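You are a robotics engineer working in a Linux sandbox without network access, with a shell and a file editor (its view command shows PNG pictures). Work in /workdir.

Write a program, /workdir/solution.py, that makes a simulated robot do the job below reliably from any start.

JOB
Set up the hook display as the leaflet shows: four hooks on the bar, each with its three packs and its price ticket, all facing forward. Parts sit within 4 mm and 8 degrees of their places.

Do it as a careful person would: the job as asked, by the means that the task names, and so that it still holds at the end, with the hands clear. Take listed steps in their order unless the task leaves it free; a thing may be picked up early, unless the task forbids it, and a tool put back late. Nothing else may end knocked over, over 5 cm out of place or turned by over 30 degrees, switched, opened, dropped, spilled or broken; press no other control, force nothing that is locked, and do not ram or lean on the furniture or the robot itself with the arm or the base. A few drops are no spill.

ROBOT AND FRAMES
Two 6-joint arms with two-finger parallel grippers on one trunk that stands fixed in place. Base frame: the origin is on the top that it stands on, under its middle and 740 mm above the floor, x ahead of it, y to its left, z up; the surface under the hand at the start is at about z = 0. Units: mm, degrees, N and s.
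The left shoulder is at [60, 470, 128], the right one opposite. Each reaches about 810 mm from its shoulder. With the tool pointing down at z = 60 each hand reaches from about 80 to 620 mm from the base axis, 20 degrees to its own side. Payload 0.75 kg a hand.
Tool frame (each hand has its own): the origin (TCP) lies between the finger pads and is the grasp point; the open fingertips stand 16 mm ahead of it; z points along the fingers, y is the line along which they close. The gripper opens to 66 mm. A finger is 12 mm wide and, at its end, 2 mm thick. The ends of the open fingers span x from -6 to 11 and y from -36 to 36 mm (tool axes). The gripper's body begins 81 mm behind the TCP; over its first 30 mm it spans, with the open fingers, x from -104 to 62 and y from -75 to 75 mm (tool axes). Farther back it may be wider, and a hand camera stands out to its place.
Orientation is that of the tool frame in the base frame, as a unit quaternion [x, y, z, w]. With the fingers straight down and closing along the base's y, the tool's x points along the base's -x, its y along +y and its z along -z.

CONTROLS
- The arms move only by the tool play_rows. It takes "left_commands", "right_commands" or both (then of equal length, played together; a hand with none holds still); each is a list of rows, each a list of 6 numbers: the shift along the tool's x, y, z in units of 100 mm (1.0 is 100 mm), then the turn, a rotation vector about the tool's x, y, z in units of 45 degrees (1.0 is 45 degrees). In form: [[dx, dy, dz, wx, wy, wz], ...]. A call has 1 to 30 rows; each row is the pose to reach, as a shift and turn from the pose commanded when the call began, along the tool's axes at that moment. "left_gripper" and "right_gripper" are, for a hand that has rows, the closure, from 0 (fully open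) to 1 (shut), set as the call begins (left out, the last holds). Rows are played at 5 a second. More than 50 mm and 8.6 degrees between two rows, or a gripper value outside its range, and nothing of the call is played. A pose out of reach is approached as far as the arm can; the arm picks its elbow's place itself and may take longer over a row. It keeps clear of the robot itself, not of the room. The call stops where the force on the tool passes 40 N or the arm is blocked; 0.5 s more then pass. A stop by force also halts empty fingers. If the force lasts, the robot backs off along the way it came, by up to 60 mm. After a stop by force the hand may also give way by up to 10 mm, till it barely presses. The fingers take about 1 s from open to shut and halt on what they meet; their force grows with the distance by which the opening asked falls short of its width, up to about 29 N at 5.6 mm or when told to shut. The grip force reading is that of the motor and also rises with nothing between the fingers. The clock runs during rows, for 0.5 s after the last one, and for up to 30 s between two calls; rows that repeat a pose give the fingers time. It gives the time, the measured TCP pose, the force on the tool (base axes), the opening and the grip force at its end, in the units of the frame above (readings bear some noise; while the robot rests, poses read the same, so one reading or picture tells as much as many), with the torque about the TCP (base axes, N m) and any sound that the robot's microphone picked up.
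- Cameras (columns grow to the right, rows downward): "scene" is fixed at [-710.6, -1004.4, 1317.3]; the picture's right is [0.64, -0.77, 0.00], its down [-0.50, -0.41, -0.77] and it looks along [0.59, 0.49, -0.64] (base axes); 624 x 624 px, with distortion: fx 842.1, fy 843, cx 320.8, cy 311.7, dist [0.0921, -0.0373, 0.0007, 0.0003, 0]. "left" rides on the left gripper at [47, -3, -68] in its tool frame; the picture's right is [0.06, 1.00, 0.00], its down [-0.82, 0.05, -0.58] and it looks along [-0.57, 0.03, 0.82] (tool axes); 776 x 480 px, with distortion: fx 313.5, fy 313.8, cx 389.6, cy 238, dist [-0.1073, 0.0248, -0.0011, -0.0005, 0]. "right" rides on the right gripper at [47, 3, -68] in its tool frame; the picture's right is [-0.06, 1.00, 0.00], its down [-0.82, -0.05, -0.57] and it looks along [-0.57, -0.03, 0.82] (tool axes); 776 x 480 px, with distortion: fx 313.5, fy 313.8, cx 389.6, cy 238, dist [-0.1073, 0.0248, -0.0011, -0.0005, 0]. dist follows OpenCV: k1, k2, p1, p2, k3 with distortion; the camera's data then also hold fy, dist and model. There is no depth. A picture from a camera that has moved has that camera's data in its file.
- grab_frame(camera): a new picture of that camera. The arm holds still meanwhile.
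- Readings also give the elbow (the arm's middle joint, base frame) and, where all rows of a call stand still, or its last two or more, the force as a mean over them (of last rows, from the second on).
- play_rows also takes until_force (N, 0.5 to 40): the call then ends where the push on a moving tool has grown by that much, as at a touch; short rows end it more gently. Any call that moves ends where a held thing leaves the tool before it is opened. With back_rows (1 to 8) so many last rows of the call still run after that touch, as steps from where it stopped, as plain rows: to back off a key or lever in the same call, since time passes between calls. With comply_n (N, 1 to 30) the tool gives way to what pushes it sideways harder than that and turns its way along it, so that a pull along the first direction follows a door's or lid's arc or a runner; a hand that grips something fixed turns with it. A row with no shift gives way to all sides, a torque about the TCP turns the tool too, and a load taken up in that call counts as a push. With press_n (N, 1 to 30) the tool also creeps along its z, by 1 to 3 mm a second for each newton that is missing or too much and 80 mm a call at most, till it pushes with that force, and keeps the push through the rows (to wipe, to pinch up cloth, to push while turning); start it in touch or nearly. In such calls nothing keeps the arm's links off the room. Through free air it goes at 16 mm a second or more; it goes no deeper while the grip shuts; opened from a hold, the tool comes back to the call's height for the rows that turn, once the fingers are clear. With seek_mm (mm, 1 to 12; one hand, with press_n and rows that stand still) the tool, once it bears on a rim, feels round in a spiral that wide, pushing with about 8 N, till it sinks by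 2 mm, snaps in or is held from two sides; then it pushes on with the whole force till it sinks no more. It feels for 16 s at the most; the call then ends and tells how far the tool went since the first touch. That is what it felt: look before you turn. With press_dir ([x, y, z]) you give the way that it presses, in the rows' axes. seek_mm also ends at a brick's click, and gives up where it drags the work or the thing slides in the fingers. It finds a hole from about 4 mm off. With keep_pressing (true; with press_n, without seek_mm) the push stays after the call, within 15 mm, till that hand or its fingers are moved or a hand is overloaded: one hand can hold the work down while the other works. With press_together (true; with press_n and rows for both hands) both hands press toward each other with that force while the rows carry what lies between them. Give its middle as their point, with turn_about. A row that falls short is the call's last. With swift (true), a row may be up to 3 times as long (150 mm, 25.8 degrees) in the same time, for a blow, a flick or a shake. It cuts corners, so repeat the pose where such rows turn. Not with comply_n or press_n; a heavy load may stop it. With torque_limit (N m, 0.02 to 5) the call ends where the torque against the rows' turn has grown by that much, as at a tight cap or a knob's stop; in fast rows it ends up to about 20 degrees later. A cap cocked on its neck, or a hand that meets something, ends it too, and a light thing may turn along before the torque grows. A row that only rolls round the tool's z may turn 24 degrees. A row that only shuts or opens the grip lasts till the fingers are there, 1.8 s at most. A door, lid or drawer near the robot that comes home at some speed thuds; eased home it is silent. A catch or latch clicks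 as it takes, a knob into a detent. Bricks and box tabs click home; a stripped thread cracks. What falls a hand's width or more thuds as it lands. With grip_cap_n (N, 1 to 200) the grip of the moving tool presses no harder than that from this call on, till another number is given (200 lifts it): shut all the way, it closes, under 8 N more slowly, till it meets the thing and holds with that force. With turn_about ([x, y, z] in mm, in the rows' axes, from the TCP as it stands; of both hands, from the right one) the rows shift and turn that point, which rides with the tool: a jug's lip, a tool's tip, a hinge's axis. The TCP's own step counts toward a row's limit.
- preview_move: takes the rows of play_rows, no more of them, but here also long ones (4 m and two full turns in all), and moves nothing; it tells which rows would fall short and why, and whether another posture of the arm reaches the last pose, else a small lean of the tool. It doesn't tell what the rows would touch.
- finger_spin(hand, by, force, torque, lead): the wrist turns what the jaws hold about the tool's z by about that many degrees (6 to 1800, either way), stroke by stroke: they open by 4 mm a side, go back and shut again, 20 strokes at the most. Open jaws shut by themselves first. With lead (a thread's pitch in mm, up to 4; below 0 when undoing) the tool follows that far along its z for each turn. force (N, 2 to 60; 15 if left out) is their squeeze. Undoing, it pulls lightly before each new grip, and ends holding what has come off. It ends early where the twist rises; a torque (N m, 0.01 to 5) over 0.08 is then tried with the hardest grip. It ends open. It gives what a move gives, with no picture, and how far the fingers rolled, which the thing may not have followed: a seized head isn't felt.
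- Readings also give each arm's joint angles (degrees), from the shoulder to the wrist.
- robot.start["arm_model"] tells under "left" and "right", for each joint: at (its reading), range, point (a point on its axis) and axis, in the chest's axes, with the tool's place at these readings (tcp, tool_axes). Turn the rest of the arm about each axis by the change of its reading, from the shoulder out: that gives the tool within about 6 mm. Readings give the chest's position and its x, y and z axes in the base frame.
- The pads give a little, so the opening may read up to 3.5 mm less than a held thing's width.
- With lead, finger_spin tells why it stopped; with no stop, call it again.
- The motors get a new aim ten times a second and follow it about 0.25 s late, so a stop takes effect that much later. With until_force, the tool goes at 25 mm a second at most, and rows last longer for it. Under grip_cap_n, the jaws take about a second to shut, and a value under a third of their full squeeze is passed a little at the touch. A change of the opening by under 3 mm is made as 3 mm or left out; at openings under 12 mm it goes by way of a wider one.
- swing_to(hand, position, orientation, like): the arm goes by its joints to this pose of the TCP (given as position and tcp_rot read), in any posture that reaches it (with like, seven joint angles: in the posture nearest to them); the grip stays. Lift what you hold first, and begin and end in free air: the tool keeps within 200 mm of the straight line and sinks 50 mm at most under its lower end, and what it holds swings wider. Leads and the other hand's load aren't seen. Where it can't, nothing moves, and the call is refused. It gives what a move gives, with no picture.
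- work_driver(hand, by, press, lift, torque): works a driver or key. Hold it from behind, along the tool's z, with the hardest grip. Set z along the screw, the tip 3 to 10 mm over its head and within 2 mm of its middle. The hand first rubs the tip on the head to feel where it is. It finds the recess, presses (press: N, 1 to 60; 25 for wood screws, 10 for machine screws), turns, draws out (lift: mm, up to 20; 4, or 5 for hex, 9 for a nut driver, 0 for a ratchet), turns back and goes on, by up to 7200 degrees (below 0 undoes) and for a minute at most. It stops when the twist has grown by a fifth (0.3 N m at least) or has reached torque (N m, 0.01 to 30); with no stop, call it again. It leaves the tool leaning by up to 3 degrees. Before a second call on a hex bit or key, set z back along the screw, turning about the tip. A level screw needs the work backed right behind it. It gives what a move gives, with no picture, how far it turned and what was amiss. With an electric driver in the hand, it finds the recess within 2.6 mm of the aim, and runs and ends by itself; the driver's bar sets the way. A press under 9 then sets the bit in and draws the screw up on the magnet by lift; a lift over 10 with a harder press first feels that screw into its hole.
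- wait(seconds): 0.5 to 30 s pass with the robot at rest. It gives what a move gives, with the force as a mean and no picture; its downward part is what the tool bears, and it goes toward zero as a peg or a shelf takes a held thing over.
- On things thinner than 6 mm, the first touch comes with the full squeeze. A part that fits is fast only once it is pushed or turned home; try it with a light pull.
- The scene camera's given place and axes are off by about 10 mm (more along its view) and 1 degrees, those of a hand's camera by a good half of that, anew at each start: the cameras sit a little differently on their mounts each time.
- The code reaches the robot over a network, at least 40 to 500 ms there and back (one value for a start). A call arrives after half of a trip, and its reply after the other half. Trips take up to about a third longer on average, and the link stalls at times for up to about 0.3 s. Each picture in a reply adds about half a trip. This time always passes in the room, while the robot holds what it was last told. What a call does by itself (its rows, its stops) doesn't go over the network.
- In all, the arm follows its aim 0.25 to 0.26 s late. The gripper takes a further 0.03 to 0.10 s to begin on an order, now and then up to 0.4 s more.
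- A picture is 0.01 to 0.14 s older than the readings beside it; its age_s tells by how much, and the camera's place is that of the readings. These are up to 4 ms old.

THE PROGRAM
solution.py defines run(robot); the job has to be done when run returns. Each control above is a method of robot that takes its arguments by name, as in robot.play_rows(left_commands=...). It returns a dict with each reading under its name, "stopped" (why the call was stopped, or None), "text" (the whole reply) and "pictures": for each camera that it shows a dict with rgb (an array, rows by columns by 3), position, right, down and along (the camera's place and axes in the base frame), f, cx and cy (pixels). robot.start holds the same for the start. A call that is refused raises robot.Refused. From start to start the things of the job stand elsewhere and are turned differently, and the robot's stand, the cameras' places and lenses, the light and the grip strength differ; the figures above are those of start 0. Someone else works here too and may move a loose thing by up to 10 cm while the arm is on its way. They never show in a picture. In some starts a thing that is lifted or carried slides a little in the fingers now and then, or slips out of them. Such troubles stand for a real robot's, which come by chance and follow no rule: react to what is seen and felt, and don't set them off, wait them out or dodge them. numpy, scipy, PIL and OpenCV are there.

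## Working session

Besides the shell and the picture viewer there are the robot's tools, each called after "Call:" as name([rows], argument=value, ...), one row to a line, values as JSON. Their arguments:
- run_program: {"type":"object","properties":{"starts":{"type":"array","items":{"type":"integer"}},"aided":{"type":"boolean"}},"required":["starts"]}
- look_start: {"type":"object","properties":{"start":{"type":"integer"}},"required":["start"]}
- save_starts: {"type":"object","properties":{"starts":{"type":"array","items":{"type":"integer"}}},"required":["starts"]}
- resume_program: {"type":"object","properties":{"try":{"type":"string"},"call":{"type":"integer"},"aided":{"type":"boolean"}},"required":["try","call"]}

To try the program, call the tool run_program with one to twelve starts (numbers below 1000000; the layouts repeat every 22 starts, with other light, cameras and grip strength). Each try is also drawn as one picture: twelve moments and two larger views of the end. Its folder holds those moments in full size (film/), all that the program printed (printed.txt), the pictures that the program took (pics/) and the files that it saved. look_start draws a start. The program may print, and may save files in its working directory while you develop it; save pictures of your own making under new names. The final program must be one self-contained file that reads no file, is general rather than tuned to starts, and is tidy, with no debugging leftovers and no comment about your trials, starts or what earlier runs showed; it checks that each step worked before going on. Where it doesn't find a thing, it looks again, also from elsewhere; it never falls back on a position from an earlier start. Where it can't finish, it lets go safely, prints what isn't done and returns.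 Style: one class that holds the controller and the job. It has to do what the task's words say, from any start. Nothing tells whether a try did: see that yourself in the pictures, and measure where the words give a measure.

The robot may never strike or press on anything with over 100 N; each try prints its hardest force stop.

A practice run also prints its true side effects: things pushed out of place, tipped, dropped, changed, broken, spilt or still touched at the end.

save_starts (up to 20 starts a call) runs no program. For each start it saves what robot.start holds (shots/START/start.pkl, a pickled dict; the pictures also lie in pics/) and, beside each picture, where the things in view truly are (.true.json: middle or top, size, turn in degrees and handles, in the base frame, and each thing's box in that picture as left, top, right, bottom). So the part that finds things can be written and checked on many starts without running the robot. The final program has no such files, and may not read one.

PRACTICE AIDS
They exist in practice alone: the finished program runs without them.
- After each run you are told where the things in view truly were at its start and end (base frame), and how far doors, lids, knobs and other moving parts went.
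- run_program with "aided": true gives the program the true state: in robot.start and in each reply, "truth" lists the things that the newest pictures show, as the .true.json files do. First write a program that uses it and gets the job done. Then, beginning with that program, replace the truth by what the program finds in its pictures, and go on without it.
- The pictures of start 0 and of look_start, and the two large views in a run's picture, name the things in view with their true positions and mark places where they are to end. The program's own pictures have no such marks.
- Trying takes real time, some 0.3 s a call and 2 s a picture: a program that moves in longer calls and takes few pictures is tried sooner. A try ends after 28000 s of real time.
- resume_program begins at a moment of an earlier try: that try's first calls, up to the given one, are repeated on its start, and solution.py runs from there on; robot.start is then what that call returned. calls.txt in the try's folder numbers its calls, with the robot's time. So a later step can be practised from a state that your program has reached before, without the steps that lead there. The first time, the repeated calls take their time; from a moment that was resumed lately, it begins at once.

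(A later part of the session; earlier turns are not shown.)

```bash
cd /workdir && cat src/a_geometry.py src/b_arm.py
```

```text
"""Sets up the hook display: four hooks on the bar, three packs on each, and the price tickets.

Units are mm, degrees and N. A pose is a 4 x 4 matrix. The frame of every part is the one it has
on the finished display: x away from the robot, y to the left, z up.
"""
import collections
import copy
import functools
import itertools
import math

import cv2
import numpy as np
from scipy.sparse.csgraph import dijkstra
from scipy.spatial.transform import Rotation

X, Y, Z = np.eye(3)
JOINT_AXES = np.array([Z, Y, Y, Z, Y, Z])


# ---------------------------------------------------------------------------------------- poses

def unit(v):
    return v / (np.linalg.norm(v, axis=-1, keepdims=True) + 1e-12)


def turn(vector):
    """Rotation matrix of a rotation vector in degrees."""
    return cv2.Rodrigues(np.radians(np.asarray(vector, float)))[0]


def turn_of(matrix):
    """Rotation vector of a rotation matrix, in degrees."""
    return Rotation.from_matrix(matrix[:3, :3]).as_rotvec(degrees=True)


def pose(place=(0, 0, 0), rotation=None):
    out = np.eye(4)
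    out[:3, 3] = place
    if rotation is not None:
        out[:3, :3] = rotation
    return out


def inverse(p):
    return pose(-p[:3, :3].T @ p[:3, 3], p[:3, :3].T)


def apply(p, points):
    return np.asarray(points, float) @ p[:3, :3].T + p[:3, 3]


def shifted(p, by):
    return pose(p[:3, 3] + by, p[:3, :3])


def nudged(p, step, pivot):
    """The pose shifted by step[:3] and turned by step[3:] about a pivot, all in outer axes."""
    rotation = turn(step[3:])
    return pose(rotation @ (p[:3, 3] - pivot) + pivot + step[:3], rotation @ p[:3, :3])


def difference(a, b, point=(0, 0, 0)):
    """Shift of a point that rides on the pose, and turn, that lead from b to a."""
    return np.r_[apply(a, point) - apply(b, point), turn_of(a[:3, :3] @ b[:3, :3].T)]


def leverage(away):
    """How such a step moves what lies some way from its pivot."""
    return np.block([[np.eye(3), np.radians(np.cross(np.eye(3), away)).T], [np.zeros((3, 3)), np.eye(3)]])


def between(a, b, share):
    step = difference(b, a) * share
    return nudged(a, step, a[:3, 3])


def stepped(poses, spacing):
    """Poses along the straight lines through some poses, no farther apart than the spacing."""
    out = [poses[0]]
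    for a, b in zip(poses, poses[1:]):
        count = int(np.linalg.norm(difference(b, a) * [1, 1, 1, 3, 3, 3]) / spacing) + 1
        out += [between(a, b, (k + 1) / count) for k in range(count)]
    return out


def angle(u, v):
    return np.degrees(np.arccos(np.clip(np.dot(unit(u), unit(v)), -1, 1)))


def wrap(degrees):
    return (degrees + 180) % 360 - 180


def bearing(v):
    return np.degrees(np.arctan2(v[1], v[0]))


def pointing(heading, tilt=0.0):
    """Tool axes with the camera looking toward a heading and the fingers leaning that way."""
    return turn(Z * heading) @ turn(Y * -tilt) @ np.diag([-1.0, 1.0, -1.0])


# --------------------------------------------------------------------------------------- shapes

class Solid:
    """A convex solid between two polygons whose corners match."""

    def __init__(self, lower, upper, rounded=False):
        lower, upper = np.array(lower, float), np.array(upper, float)
        n = len(lower)
        self.corners = np.vstack([lower, upper])
        self.faces = [lower, upper] + [self.corners[[i, (i + 1) % n, (i + 1) % n + n, i + n]]
                                       for i in range(n)]
        planes = []
        for face in self.faces:
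            normal = unit(np.cross(face, np.roll(face, -1, 0)).sum(0))
            normal *= np.sign(normal @ (face.mean(0) - self.corners.mean(0)))
            planes.append(np.r_[normal, -(face @ normal).max()])
        self.planes = np.array(planes)
        self.edges = []
        for i in range(n):
            j = (i + 1) % n
            self.edges += [(i, j, 0, 2 + i, False), (i + n, j + n, 1, 2 + i, False),
                           (j, j + n, 2 + i, 2 + j, rounded)]


def prism(outline, axis, low, high):
    """A polygon, given in the two other axes, drawn out along one axis."""
    outline = np.array(outline, float)
    return Solid(np.insert(outline, axis, low, 1), np.insert(outline, axis, high, 1))


def block(x, y, z):
    return prism([(x[0], y[0]), (x[1], y[0]), (x[1], y[1]), (x[0], y[1])], 2, *z)


def rod(start, end, radius):
    start, end = np.array(start, float), np.array(end, float)
    along = unit(end - start)
    across = unit(np.cross(along, Y if abs(along[1]) < 0.9 else X))
    angles = (np.arange(12) + 0.5) * np.pi / 6
    ring = radius * (np.outer(np.cos(angles), across)
                     + np.outer(np.sin(angles), np.cross(along, across)))
    return Solid(start + ring, end + ring, rounded=True)


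class Shape:
    """A union of solids, with points sampled along the edges that a camera can see."""

    def __init__(self, solids, spacing=1.0):
        self.solids, self.spacing = solids, spacing
        self.may_graze = False  # the table
        self.corners = np.vstack([s.corners for s in solids])
        self.low, self.high = self.corners.min(0), self.corners.max(0)
        self.middle = (self.low + self.high) / 2
        self.radius = np.linalg.norm(self.high - self.middle)
        most = max(len(s.planes) for s in solids)
        self.planes = np.array([np.vstack([s.planes] + [s.planes[:1]] * (most - len(s.planes)))
                                for s in solids], np.float32)
        rows = []
        for solid in solids:
            for i, j, one, other, rounded in solid.edges:
                a, b = solid.corners[i], solid.corners[j]
                n = int(np.linalg.norm(b - a) / spacing + 0.63)
                if n:
                    fixed = np.r_[unit(b - a), solid.planes[one, :3], solid.planes[other, :3], rounded]
                    rows.append(np.c_[a + np.outer((np.arange(n) + 0.5) / n, b - a),
                                      np.tile(fixed, (n, 1))])
        rows = np.vstack(rows)
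        self.points, self.along = rows[:, :3], rows[:, 3:6]
        self.sides, self.rounded = rows[:, 6:12].reshape(-1, 2, 3), rows[:, 12] > 0
        self.rank = np.arange(len(rows)) * 0.6180339887 % 1
        filled = np.zeros(len(rows))
        across = np.cross(self.along, self.sides[:, 0])
        for a in (np.arange(24) + 0.5) * np.pi / 12:
            filled += self.distance(self.points + 0.1 * (np.cos(a) * self.sides[:, 0]
                                                         + np.sin(a) * across)) < 0
        self.real = np.where(self.rounded, filled < 13, (filled != 12) & (filled < 24))
        self.probes = np.vstack([self.corners, self.points[self.real & (self.rank * 4 < spacing)]])

    def skin(self, count):
        """About so many points spread over the surface, and their normals."""
        triangles = [(face[0], a - face[0], b - face[0], plane[:3]) for solid in self.solids
                     for face, plane in zip(solid.faces, solid.planes) for a, b in zip(face[1:], face[2:])]
        corner, u, v, normals = np.array(triangles).transpose(1, 0, 2)
        areas = np.cumsum(np.linalg.norm(np.cross(u, v), axis=1))
        k = np.searchsorted(areas, (np.arange(count) + 0.5) / count * areas[-1])
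        shares = np.outer(np.arange(count), [0.7548777, 0.5698403]) % 1
        shares = np.where(shares.sum(1, keepdims=True) > 1, 1 - shares, shares)
        points = corner[k] + u[k] * shares[:, :1] + v[k] * shares[:, 1:]
        outside = self.distance(points + 0.2 * normals[k]) > 0
        return points[outside], normals[k][outside]

    def distance(self, points):
        """A lower bound of the distance from the shape; below zero inside it."""
        points = np.asarray(points, np.float32)
        return (self.planes[:, :, :3] @ points.T + self.planes[:, :, 3:]).max(1).min(0)

    def hides(self, eye, points, margin):
        """Which points lie behind the shape, grown by a margin, as seen from the eye."""
        start = (self.planes[:, :, :3] @ eye.astype(np.float32) + self.planes[:, :, 3] - margin)[:, :, None]
        rate = self.planes[:, :, :3] @ (points - eye).astype(np.float32).T
        with np.errstate(divide='ignore', invalid='ignore'):
            at = -start / rate
        enter = np.where(rate < 0, at, 0).max(1)
        leave = np.where(rate >= 0, at, 1).min(1)
        return (np.maximum(enter, 0) < np.minimum(leave, 1)).any(0)


def gap(a, at_a, b, at_b, enough):
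    """A lower bound of the distance between two placed shapes, or enough if it is more."""
    relative = inverse(at_b) @ at_a
    for probes, shape in ((apply(relative, a.probes), b), (apply(inverse(relative), b.probes), a)):
        reach = max(enough, 0)
        near = ((probes > shape.low - reach) & (probes < shape.high + reach)).all(1)
        if near.any():
            enough = min(enough, float(shape.distance(probes[near]).min()))
    return enough


def grounded(shape, rotation):
    """The pose of a shape, so turned, that touches the table."""
    return pose(Z * -(shape.corners @ rotation[2]).min(), rotation)


def lowest(placed):
    """The height of the lowest corner of some (shape, pose) pairs."""
    return min((shape.corners @ at[2, :3]).min() + at[2, 3] for shape, at in placed)


class Body:
    """A shape at a pose. With a spread (mm and degrees, base axes) a fit may move it."""

    def __init__(self, shape, at):
        self.shape, self.pose = shape, at
        self.pivot = shape.middle
        self.anchor, self.spread = at, None

    @property
    def middle(self):
        return apply(self.pose, self.shape.middle)

    def loosen(self, spread, anchor=None):
        self.anchor = self.pose if anchor is None else anchor
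        self.spread = np.array(spread, float)
        return self


class Room:
    """The table and some bodies on it, as things to keep clear of."""

    def __init__(self, bodies):
        self.bodies = [(body.shape, body.pose, body) for body in bodies]
        corners = [apply(body.pose, body.shape.corners) for body in bodies]
        self.low = np.reshape([c.min(0) for c in corners], (-1, 3))
        self.high = np.reshape([c.max(0) for c in corners], (-1, 3))

    def gaps(self, placed, enough):
        """Yields (distance, body) for all that is nearer than enough; None stands for the table."""
        for shape, at in placed:
            corners = apply(at, shape.corners)
            low, high = corners.min(0), corners.max(0)
            height = 4 * low[2] + 6 if shape.may_graze else low[2]
            if height < enough:
                yield height, None
            for k in np.flatnonzero(((low - enough < self.high) & (high + enough > self.low)).all(1)):
                distance = gap(shape, at, *self.bodies[k][:2], enough)
                if distance < enough:
                    yield distance, self.bodies[k][2]

    def clearance(self, placed, enough):
        return min((distance for distance, _ in self.gaps(placed, enough)), default=enough)

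    def clear(self, placed, needed):
        return next(self.gaps(placed, needed), None) is None


# ----------------------------------------------------------------------------------------- arms

class Estimate:
    """Unknown numbers that are learnt from linear measurements (a Kalman filter)."""

    def __init__(self, value, spread):
        self.value, self.doubt = np.array(value, float), np.diag(np.square(spread, dtype=float))

    def learn(self, slopes, measured, noise):
        gain = np.linalg.solve(slopes @ self.doubt @ slopes.T + noise, slopes @ self.doubt).T
        self.value = self.value + gain @ (measured - slopes @ self.value)
        self.doubt = self.doubt - gain @ slopes @ self.doubt


def camera_pose(picture):
    """The pose of a hand's camera, turned so that its picture is upright."""
    axes = np.array([picture['right'], picture['down'], picture['along']]).T * [-1, -1, 1]
    return pose(picture['position'], Rotation.from_matrix(axes).as_matrix())


class Arm:
    """What is known of one arm: kinematics, errors of its readings, friction, camera and load.

    Its joints are waist, shoulder, elbow, forearm roll, wrist pitch and wrist roll.
    """

    def __init__(self, name, start):
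        model = start['arm_model'][name]
        chest = np.array(start['chest position'])
        self.name = name
        self.shoulder, elbow, wrist = np.array(model['point'])[[1, 3, 5]] + chest
        self.side = np.sign(self.shoulder[1])
        self.upper, self.fore = np.linalg.norm(elbow - self.shoulder), np.linalg.norm(wrist - elbow)
        self.hand = np.linalg.norm(model['tcp'] + chest - wrist)
        self.note(start)
        crook = self.angles[1] - model['at'][1]
        self.limits = (np.array(model['range'], float)[[0, 1, 3, 4, 5, 6]] + [11, -11]
                       + np.array([0, crook, -crook, 0, 0, 0])[:, None])
        self.limits[1, 1] += 8
        self.limits[2, 0], self.limits[4, 0] = 15, 14
        self.errors = Estimate(np.zeros(21), [1, 1, 1.5, 3, 3, 3, 0.5, 0.5, 0.5,
                                              3, 3, 3, 0.6, 0.6, 0.6, 7, 7, 3, 0.3, 0.3, 0.3])
        self.residue = np.zeros(6), np.zeros(6)
        self.lag = Estimate(np.r_[np.zeros(6), 0, 1, 0.5, 0.5, 0.2, 0, 0.28, 0.18, 0.4, 0.1, 0.1, 0.27,
                                  0, 0.44, 0, 0.1, 0, 0, np.zeros(6)],
                            np.repeat([0.15, 0.2, 0.08, 0.05, 0], 6))
        self.lose_aim()
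        self.stated_mount = inverse(self.read) @ camera_pose(start['pictures'][name])
        self.mount = self.stated_mount
        self.parked = self.joints(pose((260, self.side * 480, 330), pointing(0, 10)))
        self.away = False  # from that parking place
        self.view = None  # its latest picture
        self.load, self.grip = None, None  # the part that it holds, and how

    def note(self, reply):
        self.read = pose(reply[self.name + '_position'],
                         Rotation.from_quat(reply[self.name + '_tcp_rot']).as_matrix())
        self.width = reply[self.name + '_gripper_width']

    def joints(self, tool):
        """Joint angles with the elbow up and the wrist bent down; out of reach, a straight arm."""
        wrist = tool[:3, 3] - tool[:3, 2] * self.hand - self.shoulder
        cosine = (wrist @ wrist - self.upper ** 2 - self.fore ** 2) / (2 * self.upper * self.fore)
        bend = math.acos(min(max(cosine, -1), 1))
        waist = math.atan2(wrist[1], wrist[0])
        lean = (math.atan2(math.hypot(wrist[0], wrist[1]), wrist[2])
                - math.atan2(self.fore * math.sin(bend), self.upper + self.fore * math.cos(bend)))
        cw, sw, cp, sp = math.cos(waist), math.sin(waist), math.cos(lean + bend), math.sin(lean + bend)
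        local = np.array([[cp * cw, cp * sw, -sp], [-sw, cw, 0], [sp * cw, sp * sw, cp]]) @ tool[:3, :3]
        return np.degrees([waist, lean, bend, math.atan2(local[1, 2], local[0, 2]),
                           math.acos(min(max(local[2, 2], -1), 1)), math.atan2(local[2, 1], -local[2, 0])])

    def frames(self, joints):
        """The pose of each link, at its near end, and that of the tool."""
        frames, at = [], pose(self.shoulder)
        for axis, by, length in zip(JOINT_AXES, joints, (0, self.upper, self.fore, 0, self.hand, 0)):
            frames.append(at @ pose(rotation=turn(axis * by)))
            at = shifted(frames[-1], frames[-1][:3, 2] * length)
        return np.array(frames)

    def slack(self, joints):
        """Degrees to the nearest end of a joint's range."""
        return min((joints - self.limits[:, 0]).min(), (self.limits[:, 1] - joints).min())

    def levers(self, joints):
        """How the tool moves for a degree of each joint, and a measure of each joint's load."""
        frames = self.frames(joints)
        points, axes = frames[:, :3, 3], np.einsum('kij,kj->ki', frames[:, :3, :3], JOINT_AXES)
        masses = np.array([(points[1] + points[2]) / 2, (points[2] + points[4]) / 2, (points[4] + points[5]) / 2])
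        carried = np.array([[1, 1, 1], [1, 1, 1], [0, 1, 1], [0, 0, 1], [0, 0, 1], [0, 0, 0]])
        moments = np.cross(carried @ masses - carried.sum(1)[:, None] * points, -Z)
        return (np.vstack([np.radians(np.cross(axes, points[5] - points)).T, axes.T]),
                (moments * axes).sum(1) / [800, 800, 400, 100, 100, 100])

    def error_slopes(self, read):
        """How joint offsets, sag, and offsets of tool and base would move the tool."""
        levers, loads = self.levers(self.joints(read))
        return np.hstack([levers, (levers * loads)[:, [1, 2, 4]], np.kron(np.eye(2), read[:3, :3]),
                          leverage(read[:3, 3] - self.shoulder)])

    def error(self, read):
        joints, rest = self.residue
        fading = np.exp(-np.sum((self.joints(read) - joints) ** 2) / (2 * 35 ** 2))
        return self.error_slopes(read) @ self.errors.value + rest * fading

    def truly(self, read):
        return nudged(read, self.error(read), read[:3, 3])

    def reading_for(self, tool):
        read = tool
        for _ in range(3):
            read = nudged(tool, -self.error(read), tool[:3, 3])
        return read

    @property
    def tool(self):
        return self.truly(self.read)

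    @property
    def angles(self):
        return self.joints(self.read)

    def calibrate(self, tool, doubt):
        """Learns from the tool's true pose, as a picture showed it."""
        slopes, measured = self.error_slopes(self.read), difference(tool, self.read)
        self.errors.learn(slopes, measured, 4 * doubt + np.diag([0.8] * 3 + [0.15] * 3) ** 2)
        self.residue = self.angles, measured - slopes @ self.errors.value

    def lag_slopes(self, joints, ways):
        """Terms of the angle between each joint and its command after a move these ways: offset,
        sag, friction, and friction under load."""
        loads = self.levers(joints)[1]
        return np.hstack([np.diag(term) for term in (np.ones(6), loads, -ways, -ways * abs(loads))])

    def command(self, joints, ways):
        """The pose to command so that the joints, in spite of sag and friction, get there."""
        return self.frames(joints - self.lag_slopes(joints, ways) @ self.lag.value[:-6])[5]

    def learn_lag(self, ways):
        """Learns those terms from where a move ended, and the error of the commanded pose as tracked here."""
        joints = self.angles
        levers, surprise = self.levers(joints)[0], difference(self.command(joints, ways), self.aim)
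        slopes = np.hstack([levers @ self.lag_slopes(joints, ways), leverage(self.read[:3, 3] - self.aim_pivot)])
        rounding = np.diag([0.3] * 3 + [0.06] * 3) ** 2
        stray = levers.T @ np.linalg.solve(levers @ levers.T + 20 * rounding, surprise)
        noise = np.where(ways != 0, 0.18, 0.8) ** 2 * (1 + (stray / 0.5) ** 2)
        self.lag.doubt[:6, :6] += np.eye(6) * 0.02 ** 2
        self.lag.learn(slopes, slopes @ self.lag.value + surprise, levers * noise @ levers.T + rounding)
        self.aim = nudged(self.aim, self.lag.value[-6:], self.aim_pivot)
        self.lag.value[-6:] = 0

    def lose_aim(self):
        """Guesses the commanded pose anew, as at the start or after a call was cut short."""
        self.aim_pivot = self.read[:3, 3]
        self.lag.doubt[-6:], self.lag.doubt[:, -6:] = 0, 0
        self.lag.doubt[-6:, -6:] = np.diag([4, 4, 5, 0.7, 0.7, 0.5]) ** 2
        self.aim = self.command(self.angles, np.zeros(6))

    def reach(self, tool, slack=-1.0):
        """The joint readings that bring the tool truly to a pose, or None."""
        joints = self.joints(self.reading_for(tool))
        return joints if self.slack(joints) >= slack else None

    def links(self, tool, width):
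        """The shapes of the fingers and of the hand, then of the four links behind it, with their poses."""
        return hand(tool, width) + list(zip((WRIST, CUFF, FOREARM, UPPER_ARM), self.frames(self.joints(tool))[4:0:-1]))

    def laden(self, joints):
        """The same at some joint readings, with the fingers as they are now, led by the load."""
        tool = self.truly(self.frames(joints)[5])
        load = [(self.load.shape, tool @ inverse(self.grip.tool))] if self.load else []
        return load + self.links(tool, self.width)

    def bodies(self):
        return [Body(*link) for link in self.laden(self.angles)]
```

```bash
cd /workdir && cat src/b_things.py
```

```text
# --------------------------------------------------------------------------------------- things

COLOURS = ('green', 'blue', 'red', 'yellow')  # from left to right on the leaflet
NOTCHES = (135, 45, -45, -135)  # along the bar, from its middle
PACK_SIZES = {'green': (50, 104), 'blue': (46, 124), 'red': (44, 134), 'yellow': (48, 114)}
HUES = {  # middle and span of the hue; least saturation where it is vivid, and where it has a sheen
    'green': (83, 23, 0.33, 0.24), 'blue': (214, 15, 0.23, 0.19),
    'red': (4, 16, 0.33, 0.24), 'yellow': (44, 10, 0.55, 0.3)}
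PACK_PLACES = (17, 45, 73)  # of each pack's middle, in front of its hook's plate
HALF_TURN = pose(rotation=turn(Z * 180))
TOLERANCE = (4, 8)  # mm and degrees
BAR_TOP = 205.0
FIRM = 2  # grips that cost less than this are good enough to fit a part
HEADROOM = 150.0  # no loose thing is as tall as this
HANG = 21.3  # from the middle of the prong down to the carton that hangs on it
PLATE = 8.2  # from the middle of a hook's head to its front
PRONG = np.array([(-PLATE, 0, -17.2), (-96.7, 0, -14.3), (-108.3, 0, -9.6)])  # root, bend and tip


def on_prong(ahead):
    """The middle of the prong, so far in front of the plate."""
    return PRONG[0] + unit(PRONG[1] - PRONG[0]) * ahead


def stand_shape():
    """Origin: on the table under the middle of the bar."""
    top = BAR_TOP
    solids = [prism([(-5, 173), (5, 173), (5, top - 3), (2.5, top), (-2.5, top), (-5, top - 3)], 1, -190.5, 190.5),
              block((13, 18), (-190.5, 190.5), (2.5, 182.4))]
    for s in (1, -1):
        solids += [block((-9.7, 20), (s * 190.5, s * 205.5), (2.5, 208.1)),
                   block((-135.5, 35.4), (s * 183, s * 213.6), (0, 2.5))]
        solids += [prism([(y + s * 16.9, top), (y + s * 24, top), (y + s * 21.5, top + 4.9),
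                          (y + s * 19.4, top + 4.9)], 0, -5, 5) for y in NOTCHES]
    return Shape(solids, 1.0)


def rail_shape():
    solids = [block((-5, 5), (-120.5, 120.5), (43, 71.8))]
    for s in (1, -1):
        solids += [block((-7.7, 7.7), (s * 120.5, s * 129.6), (2.5, 78)),
                   block((-30.3, 30.3), (s * 112.8, s * 137.1), (0, 2.5))]
    return Shape(solids, 1.5)


def leaflet_shape():
    """Origin: the middle of its lower edge. Only its front is used to find it."""
    shape = Shape([prism([(0, 2), (190, 0), (152, 264)], 1, -215, 215)], 1.5)
    shape.real &= shape.points @ (264, 0, -152) < 1
    return shape


def hook_shape():
    """Origin: the middle of the seat that rests on the bar."""
    wide = (-15, 15)
    return Shape([block((-PLATE, -5.5), wide, (-30, 0)),
                  prism([(5.5, 0), (PLATE, 0), (PLATE, -16.2), (7.3, -16.2), (5.5, -13.7)], 1, *wide),
                  block((-PLATE, -2), wide, (0, 16)), block((2, PLATE), wide, (0, 16)),
                  block((-2, 2), (10.7, 15), (0, 16)), block((-2, 2), (-15, -10.7), (0, 16)),
                  block((-2, 2), (-10.7, 10.7), (0, 2)),
                  rod(PRONG[0], PRONG[1] - X / 2, 2.5), rod(PRONG[1], PRONG[2], 2.5)], 0.7)


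def pack_shape(width, height):
    """Origin: the middle of the carton's top, where the tab with the hole stands."""
    solids = [block((-13, 13), (-width / 2, width / 2), (32.3 - height, 0)), block((-1, 1), (-8, 8), (0, 6))]
    for s in (1, -1):
        solids += [block((-1, 1), (s * 8, s * (width / 2 - 2)), (0, 32.3)),
                   prism([(0, 25), (s * 8, 17), (s * 8, 32.3), (0, 32.3)], 0, -1, 1)]
    return Shape(solids, 0.8)


def ticket_shape():
    """Origin: the middle of the card's lower edge, where the stem begins."""
    return Shape([block((-1.5, 1.5), (-31, 31), (0, 33)), block((-1.5, 1.5), (-10, 10), (-13, 0))], 0.7)


def finger_shape(side):
    """One finger in tool axes, with its pad at y = 0."""
    rings = np.array([[(-2.5, 0, 16), (7.5, 0, 16), (7.5, 1.5, 16), (-2.5, 1.5, 16)],
                      [(-14.8, 3.4, -18.5), (14.1, 3.8, -18.5), (14.4, 16.9, -18.5), (-14.8, 16.9, -18.5)],
                      [(-28, 6, -54), (28, 5, -54), (28, 26, -54), (-28, 26, -54)],
                      [(-24, 6, -81), (24, 5, -81), (24, 28, -81), (-24, 28, -81)]]) * [1, side, 1]
    shape = Shape([Solid(a, b) for a, b in zip(rings, rings[1:])], 0.5)
    shape.real &= shape.points[:, 2] > -17
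    shape.may_graze = True
    return shape


def fingers(width):
    return [(FINGERS[side], pose(Y * side * width / 2)) for side in (1, -1)]


def hand(tool, width):
    return [(shape, tool @ at) for shape, at in fingers(width)] + [(HAND, tool)]


STAND, HOOK = stand_shape(), hook_shape()
FIXTURES = {  # each with the place, from the stand, near which it is looked for, and how widely
    'rail': (rail_shape(), (50, 385, 0), 6), 'rack': (Shape([block((-50, 50), (-85, 85), (0, 15.7))], 1), (5, -365, 0), 6),
    'leaflet': (leaflet_shape(), (85, -410, 0), 18)}
RACK_SOCKETS = [(x, y, 17) for x in (-28, 28) for y in (-48, 48)]
TABLE = np.array([(-500, -650), (300, 650)])  # its corners, from the stand
DISPLAY = Shape([block((-112, 10), (-162, 162), (60, 225))], 4)  # the space that hooks and packs will fill
WALL = Shape([block((300, 340), (-900, 900), (0, 700))], 50)
MAST = Shape([rod((-10, 0, 0), (-10, 0, 95), 58), rod((0, 0, 80), (-170, 0, 640), 42)], 6)
SOCKET = Shape([rod((0, 0, 0), (0, 0, 14), 112), rod((0, 0, 0), (0, 0, 170), 74),
                block((-190, 0), (-70, 70), (0, 60))], 6)
SELF_GUARD = Shape([rod((0, 0, 0), (0, 0, 90), 118)], 6)  # where the robot does not let its own hand go
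NEIGHBOURS = Shape([block((-420, 300), y, (0, z)) for y, z in (((655, 700), 45), ((695, 1100), 130),
                                                               ((-800, -655), 30), ((-1100, -800), 300))], 25)
FINGERTIP = np.array([2.5, 0, 16])  # its middle, in tool axes
FINGERS = {side: finger_shape(side) for side in (1, -1)}
YOKE = Shape([block((-26, 26), (-77, 77), (-108, -80))], 4)
HAND = Shape(YOKE.solids + [block((-40, 38), (-28, 28), (-100, -81)), block((36, 66), (-15, 15), (-96, -63)),
                            block((-107, -36), (-26, 26), (-146, -96)), block((-41, 22), (-28, 28), (-140, -100))], 4)
SPINE = Shape([block((-3, 3), (-3, 3), (-200, 10))], 4)  # the hand's middle line
WRIST = Shape([block((-41, 19), (-30, 30), (22, 62)), block((-20, 20), (-32, 32), (-26, 22))], 4)
CUFF = Shape([block((-23, 23), (-43, 27), (-113, -42)), block((-22, 22), (-28, 28), (-42, 20))], 4)
FOREARM = Shape([block((-18, 18), (-18, 18), (40, 187)), block((-32, 32), (-42, 42), (-30, 40))], 4)
UPPER_ARM = Shape([rod((0, 0, 140), (0, 0, 320), 42)], 8)


class Grip:
    """A way to hold a part: the tool's pose in the part's frame, and the width between the pads.
    Fingers that meet the part askew may turn it square as they close, which gives the other pose."""

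    def __init__(self, tip, axes, width, cost, skew=(0, 0, 0), hold=None, shares=None):
        self.hold, self.shares = hold, shares  # what it was made from, unless it is a usual one
        self.tool = pose(tip - axes @ FINGERTIP, axes)
        self.other = nudged(self.tool, np.r_[0, 0, 0, skew], tip)
        self.skew, self.cost = np.linalg.norm(skew), cost
        slant = math.radians(min(self.skew, 60))
        self.width = width / math.cos(slant) + 14 * math.tan(slant)
        self.opening = min(self.width + (13 if hold else 22), 66)
        self.least = max(width - 4.5, 0.3 * width)  # below this reading the fingers are empty

    def suits(self, other):
        """Whether one hand can hold the part in this way while the other holds it in that."""
        room = Room([Body(*link) for link in hand(shifted(self.tool, Z * 1000), self.opening)])
        return room.clear(hand(shifted(other.tool, Z * 1000), other.opening), 9)

    def closed(self, miss, width):
        """The grip as it is once the fingers, which missed their aim a little, have shut to a width."""
        grip = copy.copy(self)
        if width < (self.least + self.width) / 2:
            grip.tool, grip.other = self.other, self.tool
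        grip.tool, grip.width = grip.tool @ inverse(pose(miss[:3, 3] * [1, 0, 1], turn(turn_of(miss) * Y))), width
        return grip

    def slid(self, width):
        """The grip once the part has slid so far that the fingers hold a narrower piece of it."""
        grip = copy.copy(self)
        grip.width, grip.least, grip.cost = width, max(width - 3, 0.3 * width), FIRM
        return grip


def fan(centre, depth, closing, width, cost, angles, straight=-Z):
    """Grips that close along one axis and come from several directions, the camera either side."""
    grips = []
    for a, side in itertools.product(angles, (1, -1)):
        approach = turn(closing * -a) @ straight
        axes = np.array([np.cross(closing * side, approach), closing * side, approach]).T
        grips.append(Grip(centre + approach * depth, axes, width, cost + 0.2 * (side < 0) + min(abs(a - 10), 90) / 60))
    return grips


class Hold(collections.namedtuple('Hold', 'low high normal width skew')):
    """Two opposite faces, or a rod along x if there is no normal, that fingers can pinch: the box
    where their tips may be, and how far askew they may come."""

    def grip(self, shares, axes):
        closing = axes[:, 1]
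        if self.normal is None:
            tip, normal = self.low + (self.high - self.low) * shares[0] + 4 * axes[:, 2], unit(closing * [0, 1, 1])
        else:
            tip, normal = self.low + np.subtract(self.high, self.low) * shares, self.normal * np.sign(closing @ self.normal)
        skew = angle(closing, normal)
        return Grip(tip, axes, self.width, FIRM + 0.5 + skew / 20, unit(np.cross(closing, normal)) * skew, self, shares)


class Kind:
    """A kind of part: its looks, the ways it rests (upright first) and the ways to hold it, the point
    of it that matters in fitting it, and the play (mm and degrees) that it has once it is fitted."""

    def __init__(self, name, colour, shape, rests, grips, holds, *, squeezes, point, play):
        self.name, self.colour, self.shape, self.holds = name, colour, shape, holds
        self.squeezes, self.point, self.play = squeezes, np.array(point, float), np.array(play)
        self.rests = np.array([grounded(shape, turn(Y * pitch) @ turn(X * roll)) for roll, pitch in rests])
        self.skin, self.normals = shape.skin(500)
        self.printed = np.zeros(len(self.skin), bool)
        real = np.flatnonzero(shape.real)
        self.sample = real[np.argsort(shape.rank[real])[:300 if colour is None else 130]]
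        room = Room([Body(shape, pose(Z * 1000))])
        self.grips = [grip for grip in grips if room.clear(hand(shifted(grip.tool, Z * 1000), grip.opening), 4)]
        self.firm = [grip for grip in self.grips if grip.cost < FIRM]

    def squeeze(self, grip):
        """How hard the fingers may press: one force for a thin wall, one for anything else."""
        return self.squeezes[bool(grip.width > 6)]

    def __str__(self):
        return ' '.join(filter(None, (self.colour, self.name)))


def hook_kind():
    around = range(-180, 180, 15)
    grips = (fan((0, 0, 12), 5.5, Y, 30, 0, range(-20, 56, 5)) + fan((0, 0, 5), 3, Y, 30, 0.5, around)
             + fan((0, 0, 6), 5, X, 2 * PLATE, 1, around))
    for a in range(0, 360, 30):
        grips += fan(on_prong(30), 6, turn(X * a) @ Y, 5.2, 2.5, (-30, 0, 30), turn(X * a) @ -Z)
    holds = [Hold((-3, 0, -9), (3, 0, 9), Y, 30, 14), Hold((0, -7, -9), (0, 7, 9), X, 2 * PLATE, 40),
             Hold(on_prong(12), PRONG[1], None, 5.2, 55), Hold(PRONG[1], PRONG[1:].mean(0), None, 5.2, 45)]
    return Kind('hook', None, HOOK, [(0, -8.7), (90, 0), (-90, 0), (0, 0), (180, -13), (0, 48), (0, 90)], grips, holds,
                squeezes=(200, 200), point=(0, 0, -12), play=(0.5, 2, 0.2, 0.3, 0.8, 1))


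def pack_kind(colour):
    width, height = PACK_SIZES[colour]
    around, half = range(-120, 121, 15), width / 2
    grips = (fan((0, 0, -6), 8, Y, width, 0.3, range(-40, 41, 5)) + fan((0, 0, -16), 6, Y, width, 0, around)
             + fan((0, 0, -14), 8, X, 26, 1, around))
    for side in (1, -1):
        grips += fan((0, side * (half - 9), 26), 7, X, 2, 3, range(-60, 61, 15))
        grips += fan((0, side * (half - 10), -16), 6, X, 26, 1.2, [side * a for a in range(45, 121, 15)])
    holds = [Hold((0, 9 - half, 8), (0, half - 9, 25), X, 2, 52), Hold((-5, 0, 42 - height), (5, 0, -9), Y, width, 12),
             Hold((0, 13 - half, 42 - height), (0, half - 13, -9), X, 26, 25)]
    kind = Kind('pack', colour, pack_shape(width, height), [(0, 0), (0, 90), (90, 0)], grips, holds,
                squeezes=(18, 12), point=Z * HANG, play=(3, 2, 0.6, 2, 0.6, 2))
    kind.printed = (abs(kind.normals[:, 0]) > 0.9) & (kind.skin[:, 2] < 0)
    return kind


def ticket_kind(colour):
    grips = [grip for y in (0, -17, 17) for grip in fan((0, y, 22), 8, X, 3, abs(y) / 40, range(-60, 61, 10))]
    for y, side, a in itertools.product((-22, 22), (1, -1), range(-60, 61, 15)):
        depth = (1.3 - 5 * abs(math.sin(math.radians(a)))) / math.cos(math.radians(a))
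        grips += fan((0, y, 16.5), depth, Z, 33, 3 + abs(a) / 40, [a], X * side)
    holds = [Hold((0, -24, 6), (0, 24, 27), X, 3, 15)]
    kind = Kind('ticket', colour, ticket_shape(), [(0, 90)], grips, holds,
                squeezes=(200, 7), point=(0, 0, -13), play=(0.6, 1.5, 0.4, 0.6, 2, 2))
    kind.printed = (abs(kind.normals[:, 0]) > 0.9) & (kind.skin[:, 2] > 0)
    return kind


HOOKS = hook_kind()
PACKS = {colour: pack_kind(colour) for colour in COLOURS}
TICKETS = {colour: ticket_kind(colour) for colour in COLOURS}
COUNTS = {HOOKS: 4, **{kind: 3 for kind in PACKS.values()}, **{kind: 1 for kind in TICKETS.values()}}


class Part(Body):
    """A hook, pack or ticket."""

    def __init__(self, kind, at):
        super().__init__(kind.shape, at)
        self.kind = kind
        self.slot = None  # its place on the display, once it is there
        self.front = 0.0  # evidence that the printed front is where its pose says
        self.nearest = np.inf  # distance of the picture that its pose comes from
        self.seen = -1  # number of the last picture that showed it
        self.doubt_left = 1.0  # falls as pictures bear it out
        self.reachable = False  # known to stay within reach while the display fills
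        self.grips = []  # those found for where it is now, beyond the usual ones
        self.snags = []  # grips that failed there
        self.looks, self.moves, self.searches, self.failures = 0, 0, 0, 0

    def surroundings(self):
        """Some points just off its surface."""
        return apply(self.pose, (self.kind.skin + 2 * self.kind.normals)[::len(self.kind.skin) // 12])

    def leave(self, slot):
        """Notes that it was put down, in a slot or on the table."""
        self.slot, self.nearest, self.reachable = slot, np.inf, False
        self.grips, self.snags, self.searches = [], [], 0
        self.moves += 1
        if slot:
            slot.part = self
            slot.sightings.clear()

    def question(self):
        """Has it looked at again before it is believed."""
        self.doubt_left, self.looks = 0.5, 0

    def misgiving(self, grip):
        """What a grip costs for being like those that failed."""
        return sum(3 * max((np.sum(grip.tool[:3, :3] * snag.tool[:3, :3]) - 1) / 2, 0) ** 8 for snag in self.snags)

    @property
    def placed(self):
        return self.slot is not None and self.slot.kind is self.kind and self.pose[0, 0] > 0

    @property
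    def trusted(self):
        return self.doubt_left < 0.25 or self.looks > 4

    @property
    def unsure(self):
        return not self.trusted or self.kind.colour is not None and self.front < 0.6 and self.looks < 4


class Slot:
    """A place on the display. Those of packs and tickets belong to that of a hook."""

    def __init__(self, kind, place, name, hook=None):
        self.kind, self.name, self.hook = kind, name, hook
        self.place = np.array(place, float)  # for a hook on the table, else on the hook
        self.part = None
        self.sightings = collections.deque(maxlen=5)  # the part's poses in the latest good pictures
        self.failures, self.adjustments = 0, 0

    @property
    def filled(self):
        return self.part is not None and self.part.placed

    @property
    def nominal(self):
        return pose(self.place + (self.hook.place if self.hook else 0))

    def rest(self):
        """The pose in which its part comes to rest, on its hook as that now hangs."""
        if self.hook is None:
            return pose(self.place + (-0.4, 0, 0), turn(Y * -1.9))
        at = (self.hook.part.pose if self.hook.part else self.hook.rest()) @ pose(self.place)
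        return pose(np.r_[self.nominal[0, 3], at[1:3, 3]]) if self.kind.name == 'pack' else at

    def way(self):
        """The poses that a part passes on its way in."""
        if self.hook is None:
            return [pose(self.place + step) for step in ((-24, 0, 25), (-0.5, 0, 22), (0, 0, 0))]
        if self.kind.name == 'ticket':
            return [self.rest() @ pose(Z * rise) for rise in (30, 18, 0)]
        tip, bend = apply(self.hook.part.pose if self.hook.part else self.hook.rest(), [PRONG[2], PRONG[1]])
        end = self.rest()[:3, 3]
        return [pose(point) for point in (tip - (20, 0, 13), tip - Z * 13, bend - Z * 14, end + Z * 6, end + Z * 2)]

    def record(self, at):
        """Notes a pose in which its part was seen. One unlike those before calls for more looks."""
        self.sightings.append(at)
        if np.linalg.norm((difference(at, self.nominal, self.kind.shape.middle) - self.error())[:3]) > 3.5:
            self.part.question()

    def error(self):
        """Shift and turn of its part from where it belongs, as the latest pictures agree on it."""
        return np.median([difference(at, self.nominal, self.kind.shape.middle)
                          for at in self.sightings or [self.part.pose]], axis=0)

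    @property
    def done(self):
        return self.filled and (np.linalg.norm(self.error().reshape(2, 3), axis=1) < TOLERANCE).all()

    def astray(self, covered):
        """Whether its part should be set right. Until it is covered by what comes after it, that
        is so when it is near the limits; a hook has to leave most of the tolerance to its packs."""
        error = self.error()
        if self.kind is HOOKS:
            return error[2] > 1 or not covered and abs(error[1]) > 1.1
        if self.kind.name == 'pack':
            return abs(error[0]) > (2.7 if covered else 1.7) or abs(error[5]) > TOLERANCE[1] - 1
        return error[2] > 3 or np.linalg.norm(error[3:]) > TOLERANCE[1] - 0.5


def display_slots(origin):
    """All places in the leaflet's steps: hooks, three rounds of packs, tickets."""
    hooks = [Slot(HOOKS, origin + (0, y, BAR_TOP), f'hook {k + 1}') for k, y in enumerate(NOTCHES)]
    steps = [[Slot(PACKS[colour], on_prong(ahead) - Z * HANG, f'{colour} pack {k + 1}', hook)
              for colour, hook in zip(COLOURS, hooks)] for k, ahead in enumerate(PACK_PLACES)]
    tickets = [Slot(TICKETS[colour], (0, 0, 16), f'{colour} ticket', hook) for colour, hook in zip(COLOURS, hooks)]
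    return [hooks] + steps + [tickets]
```

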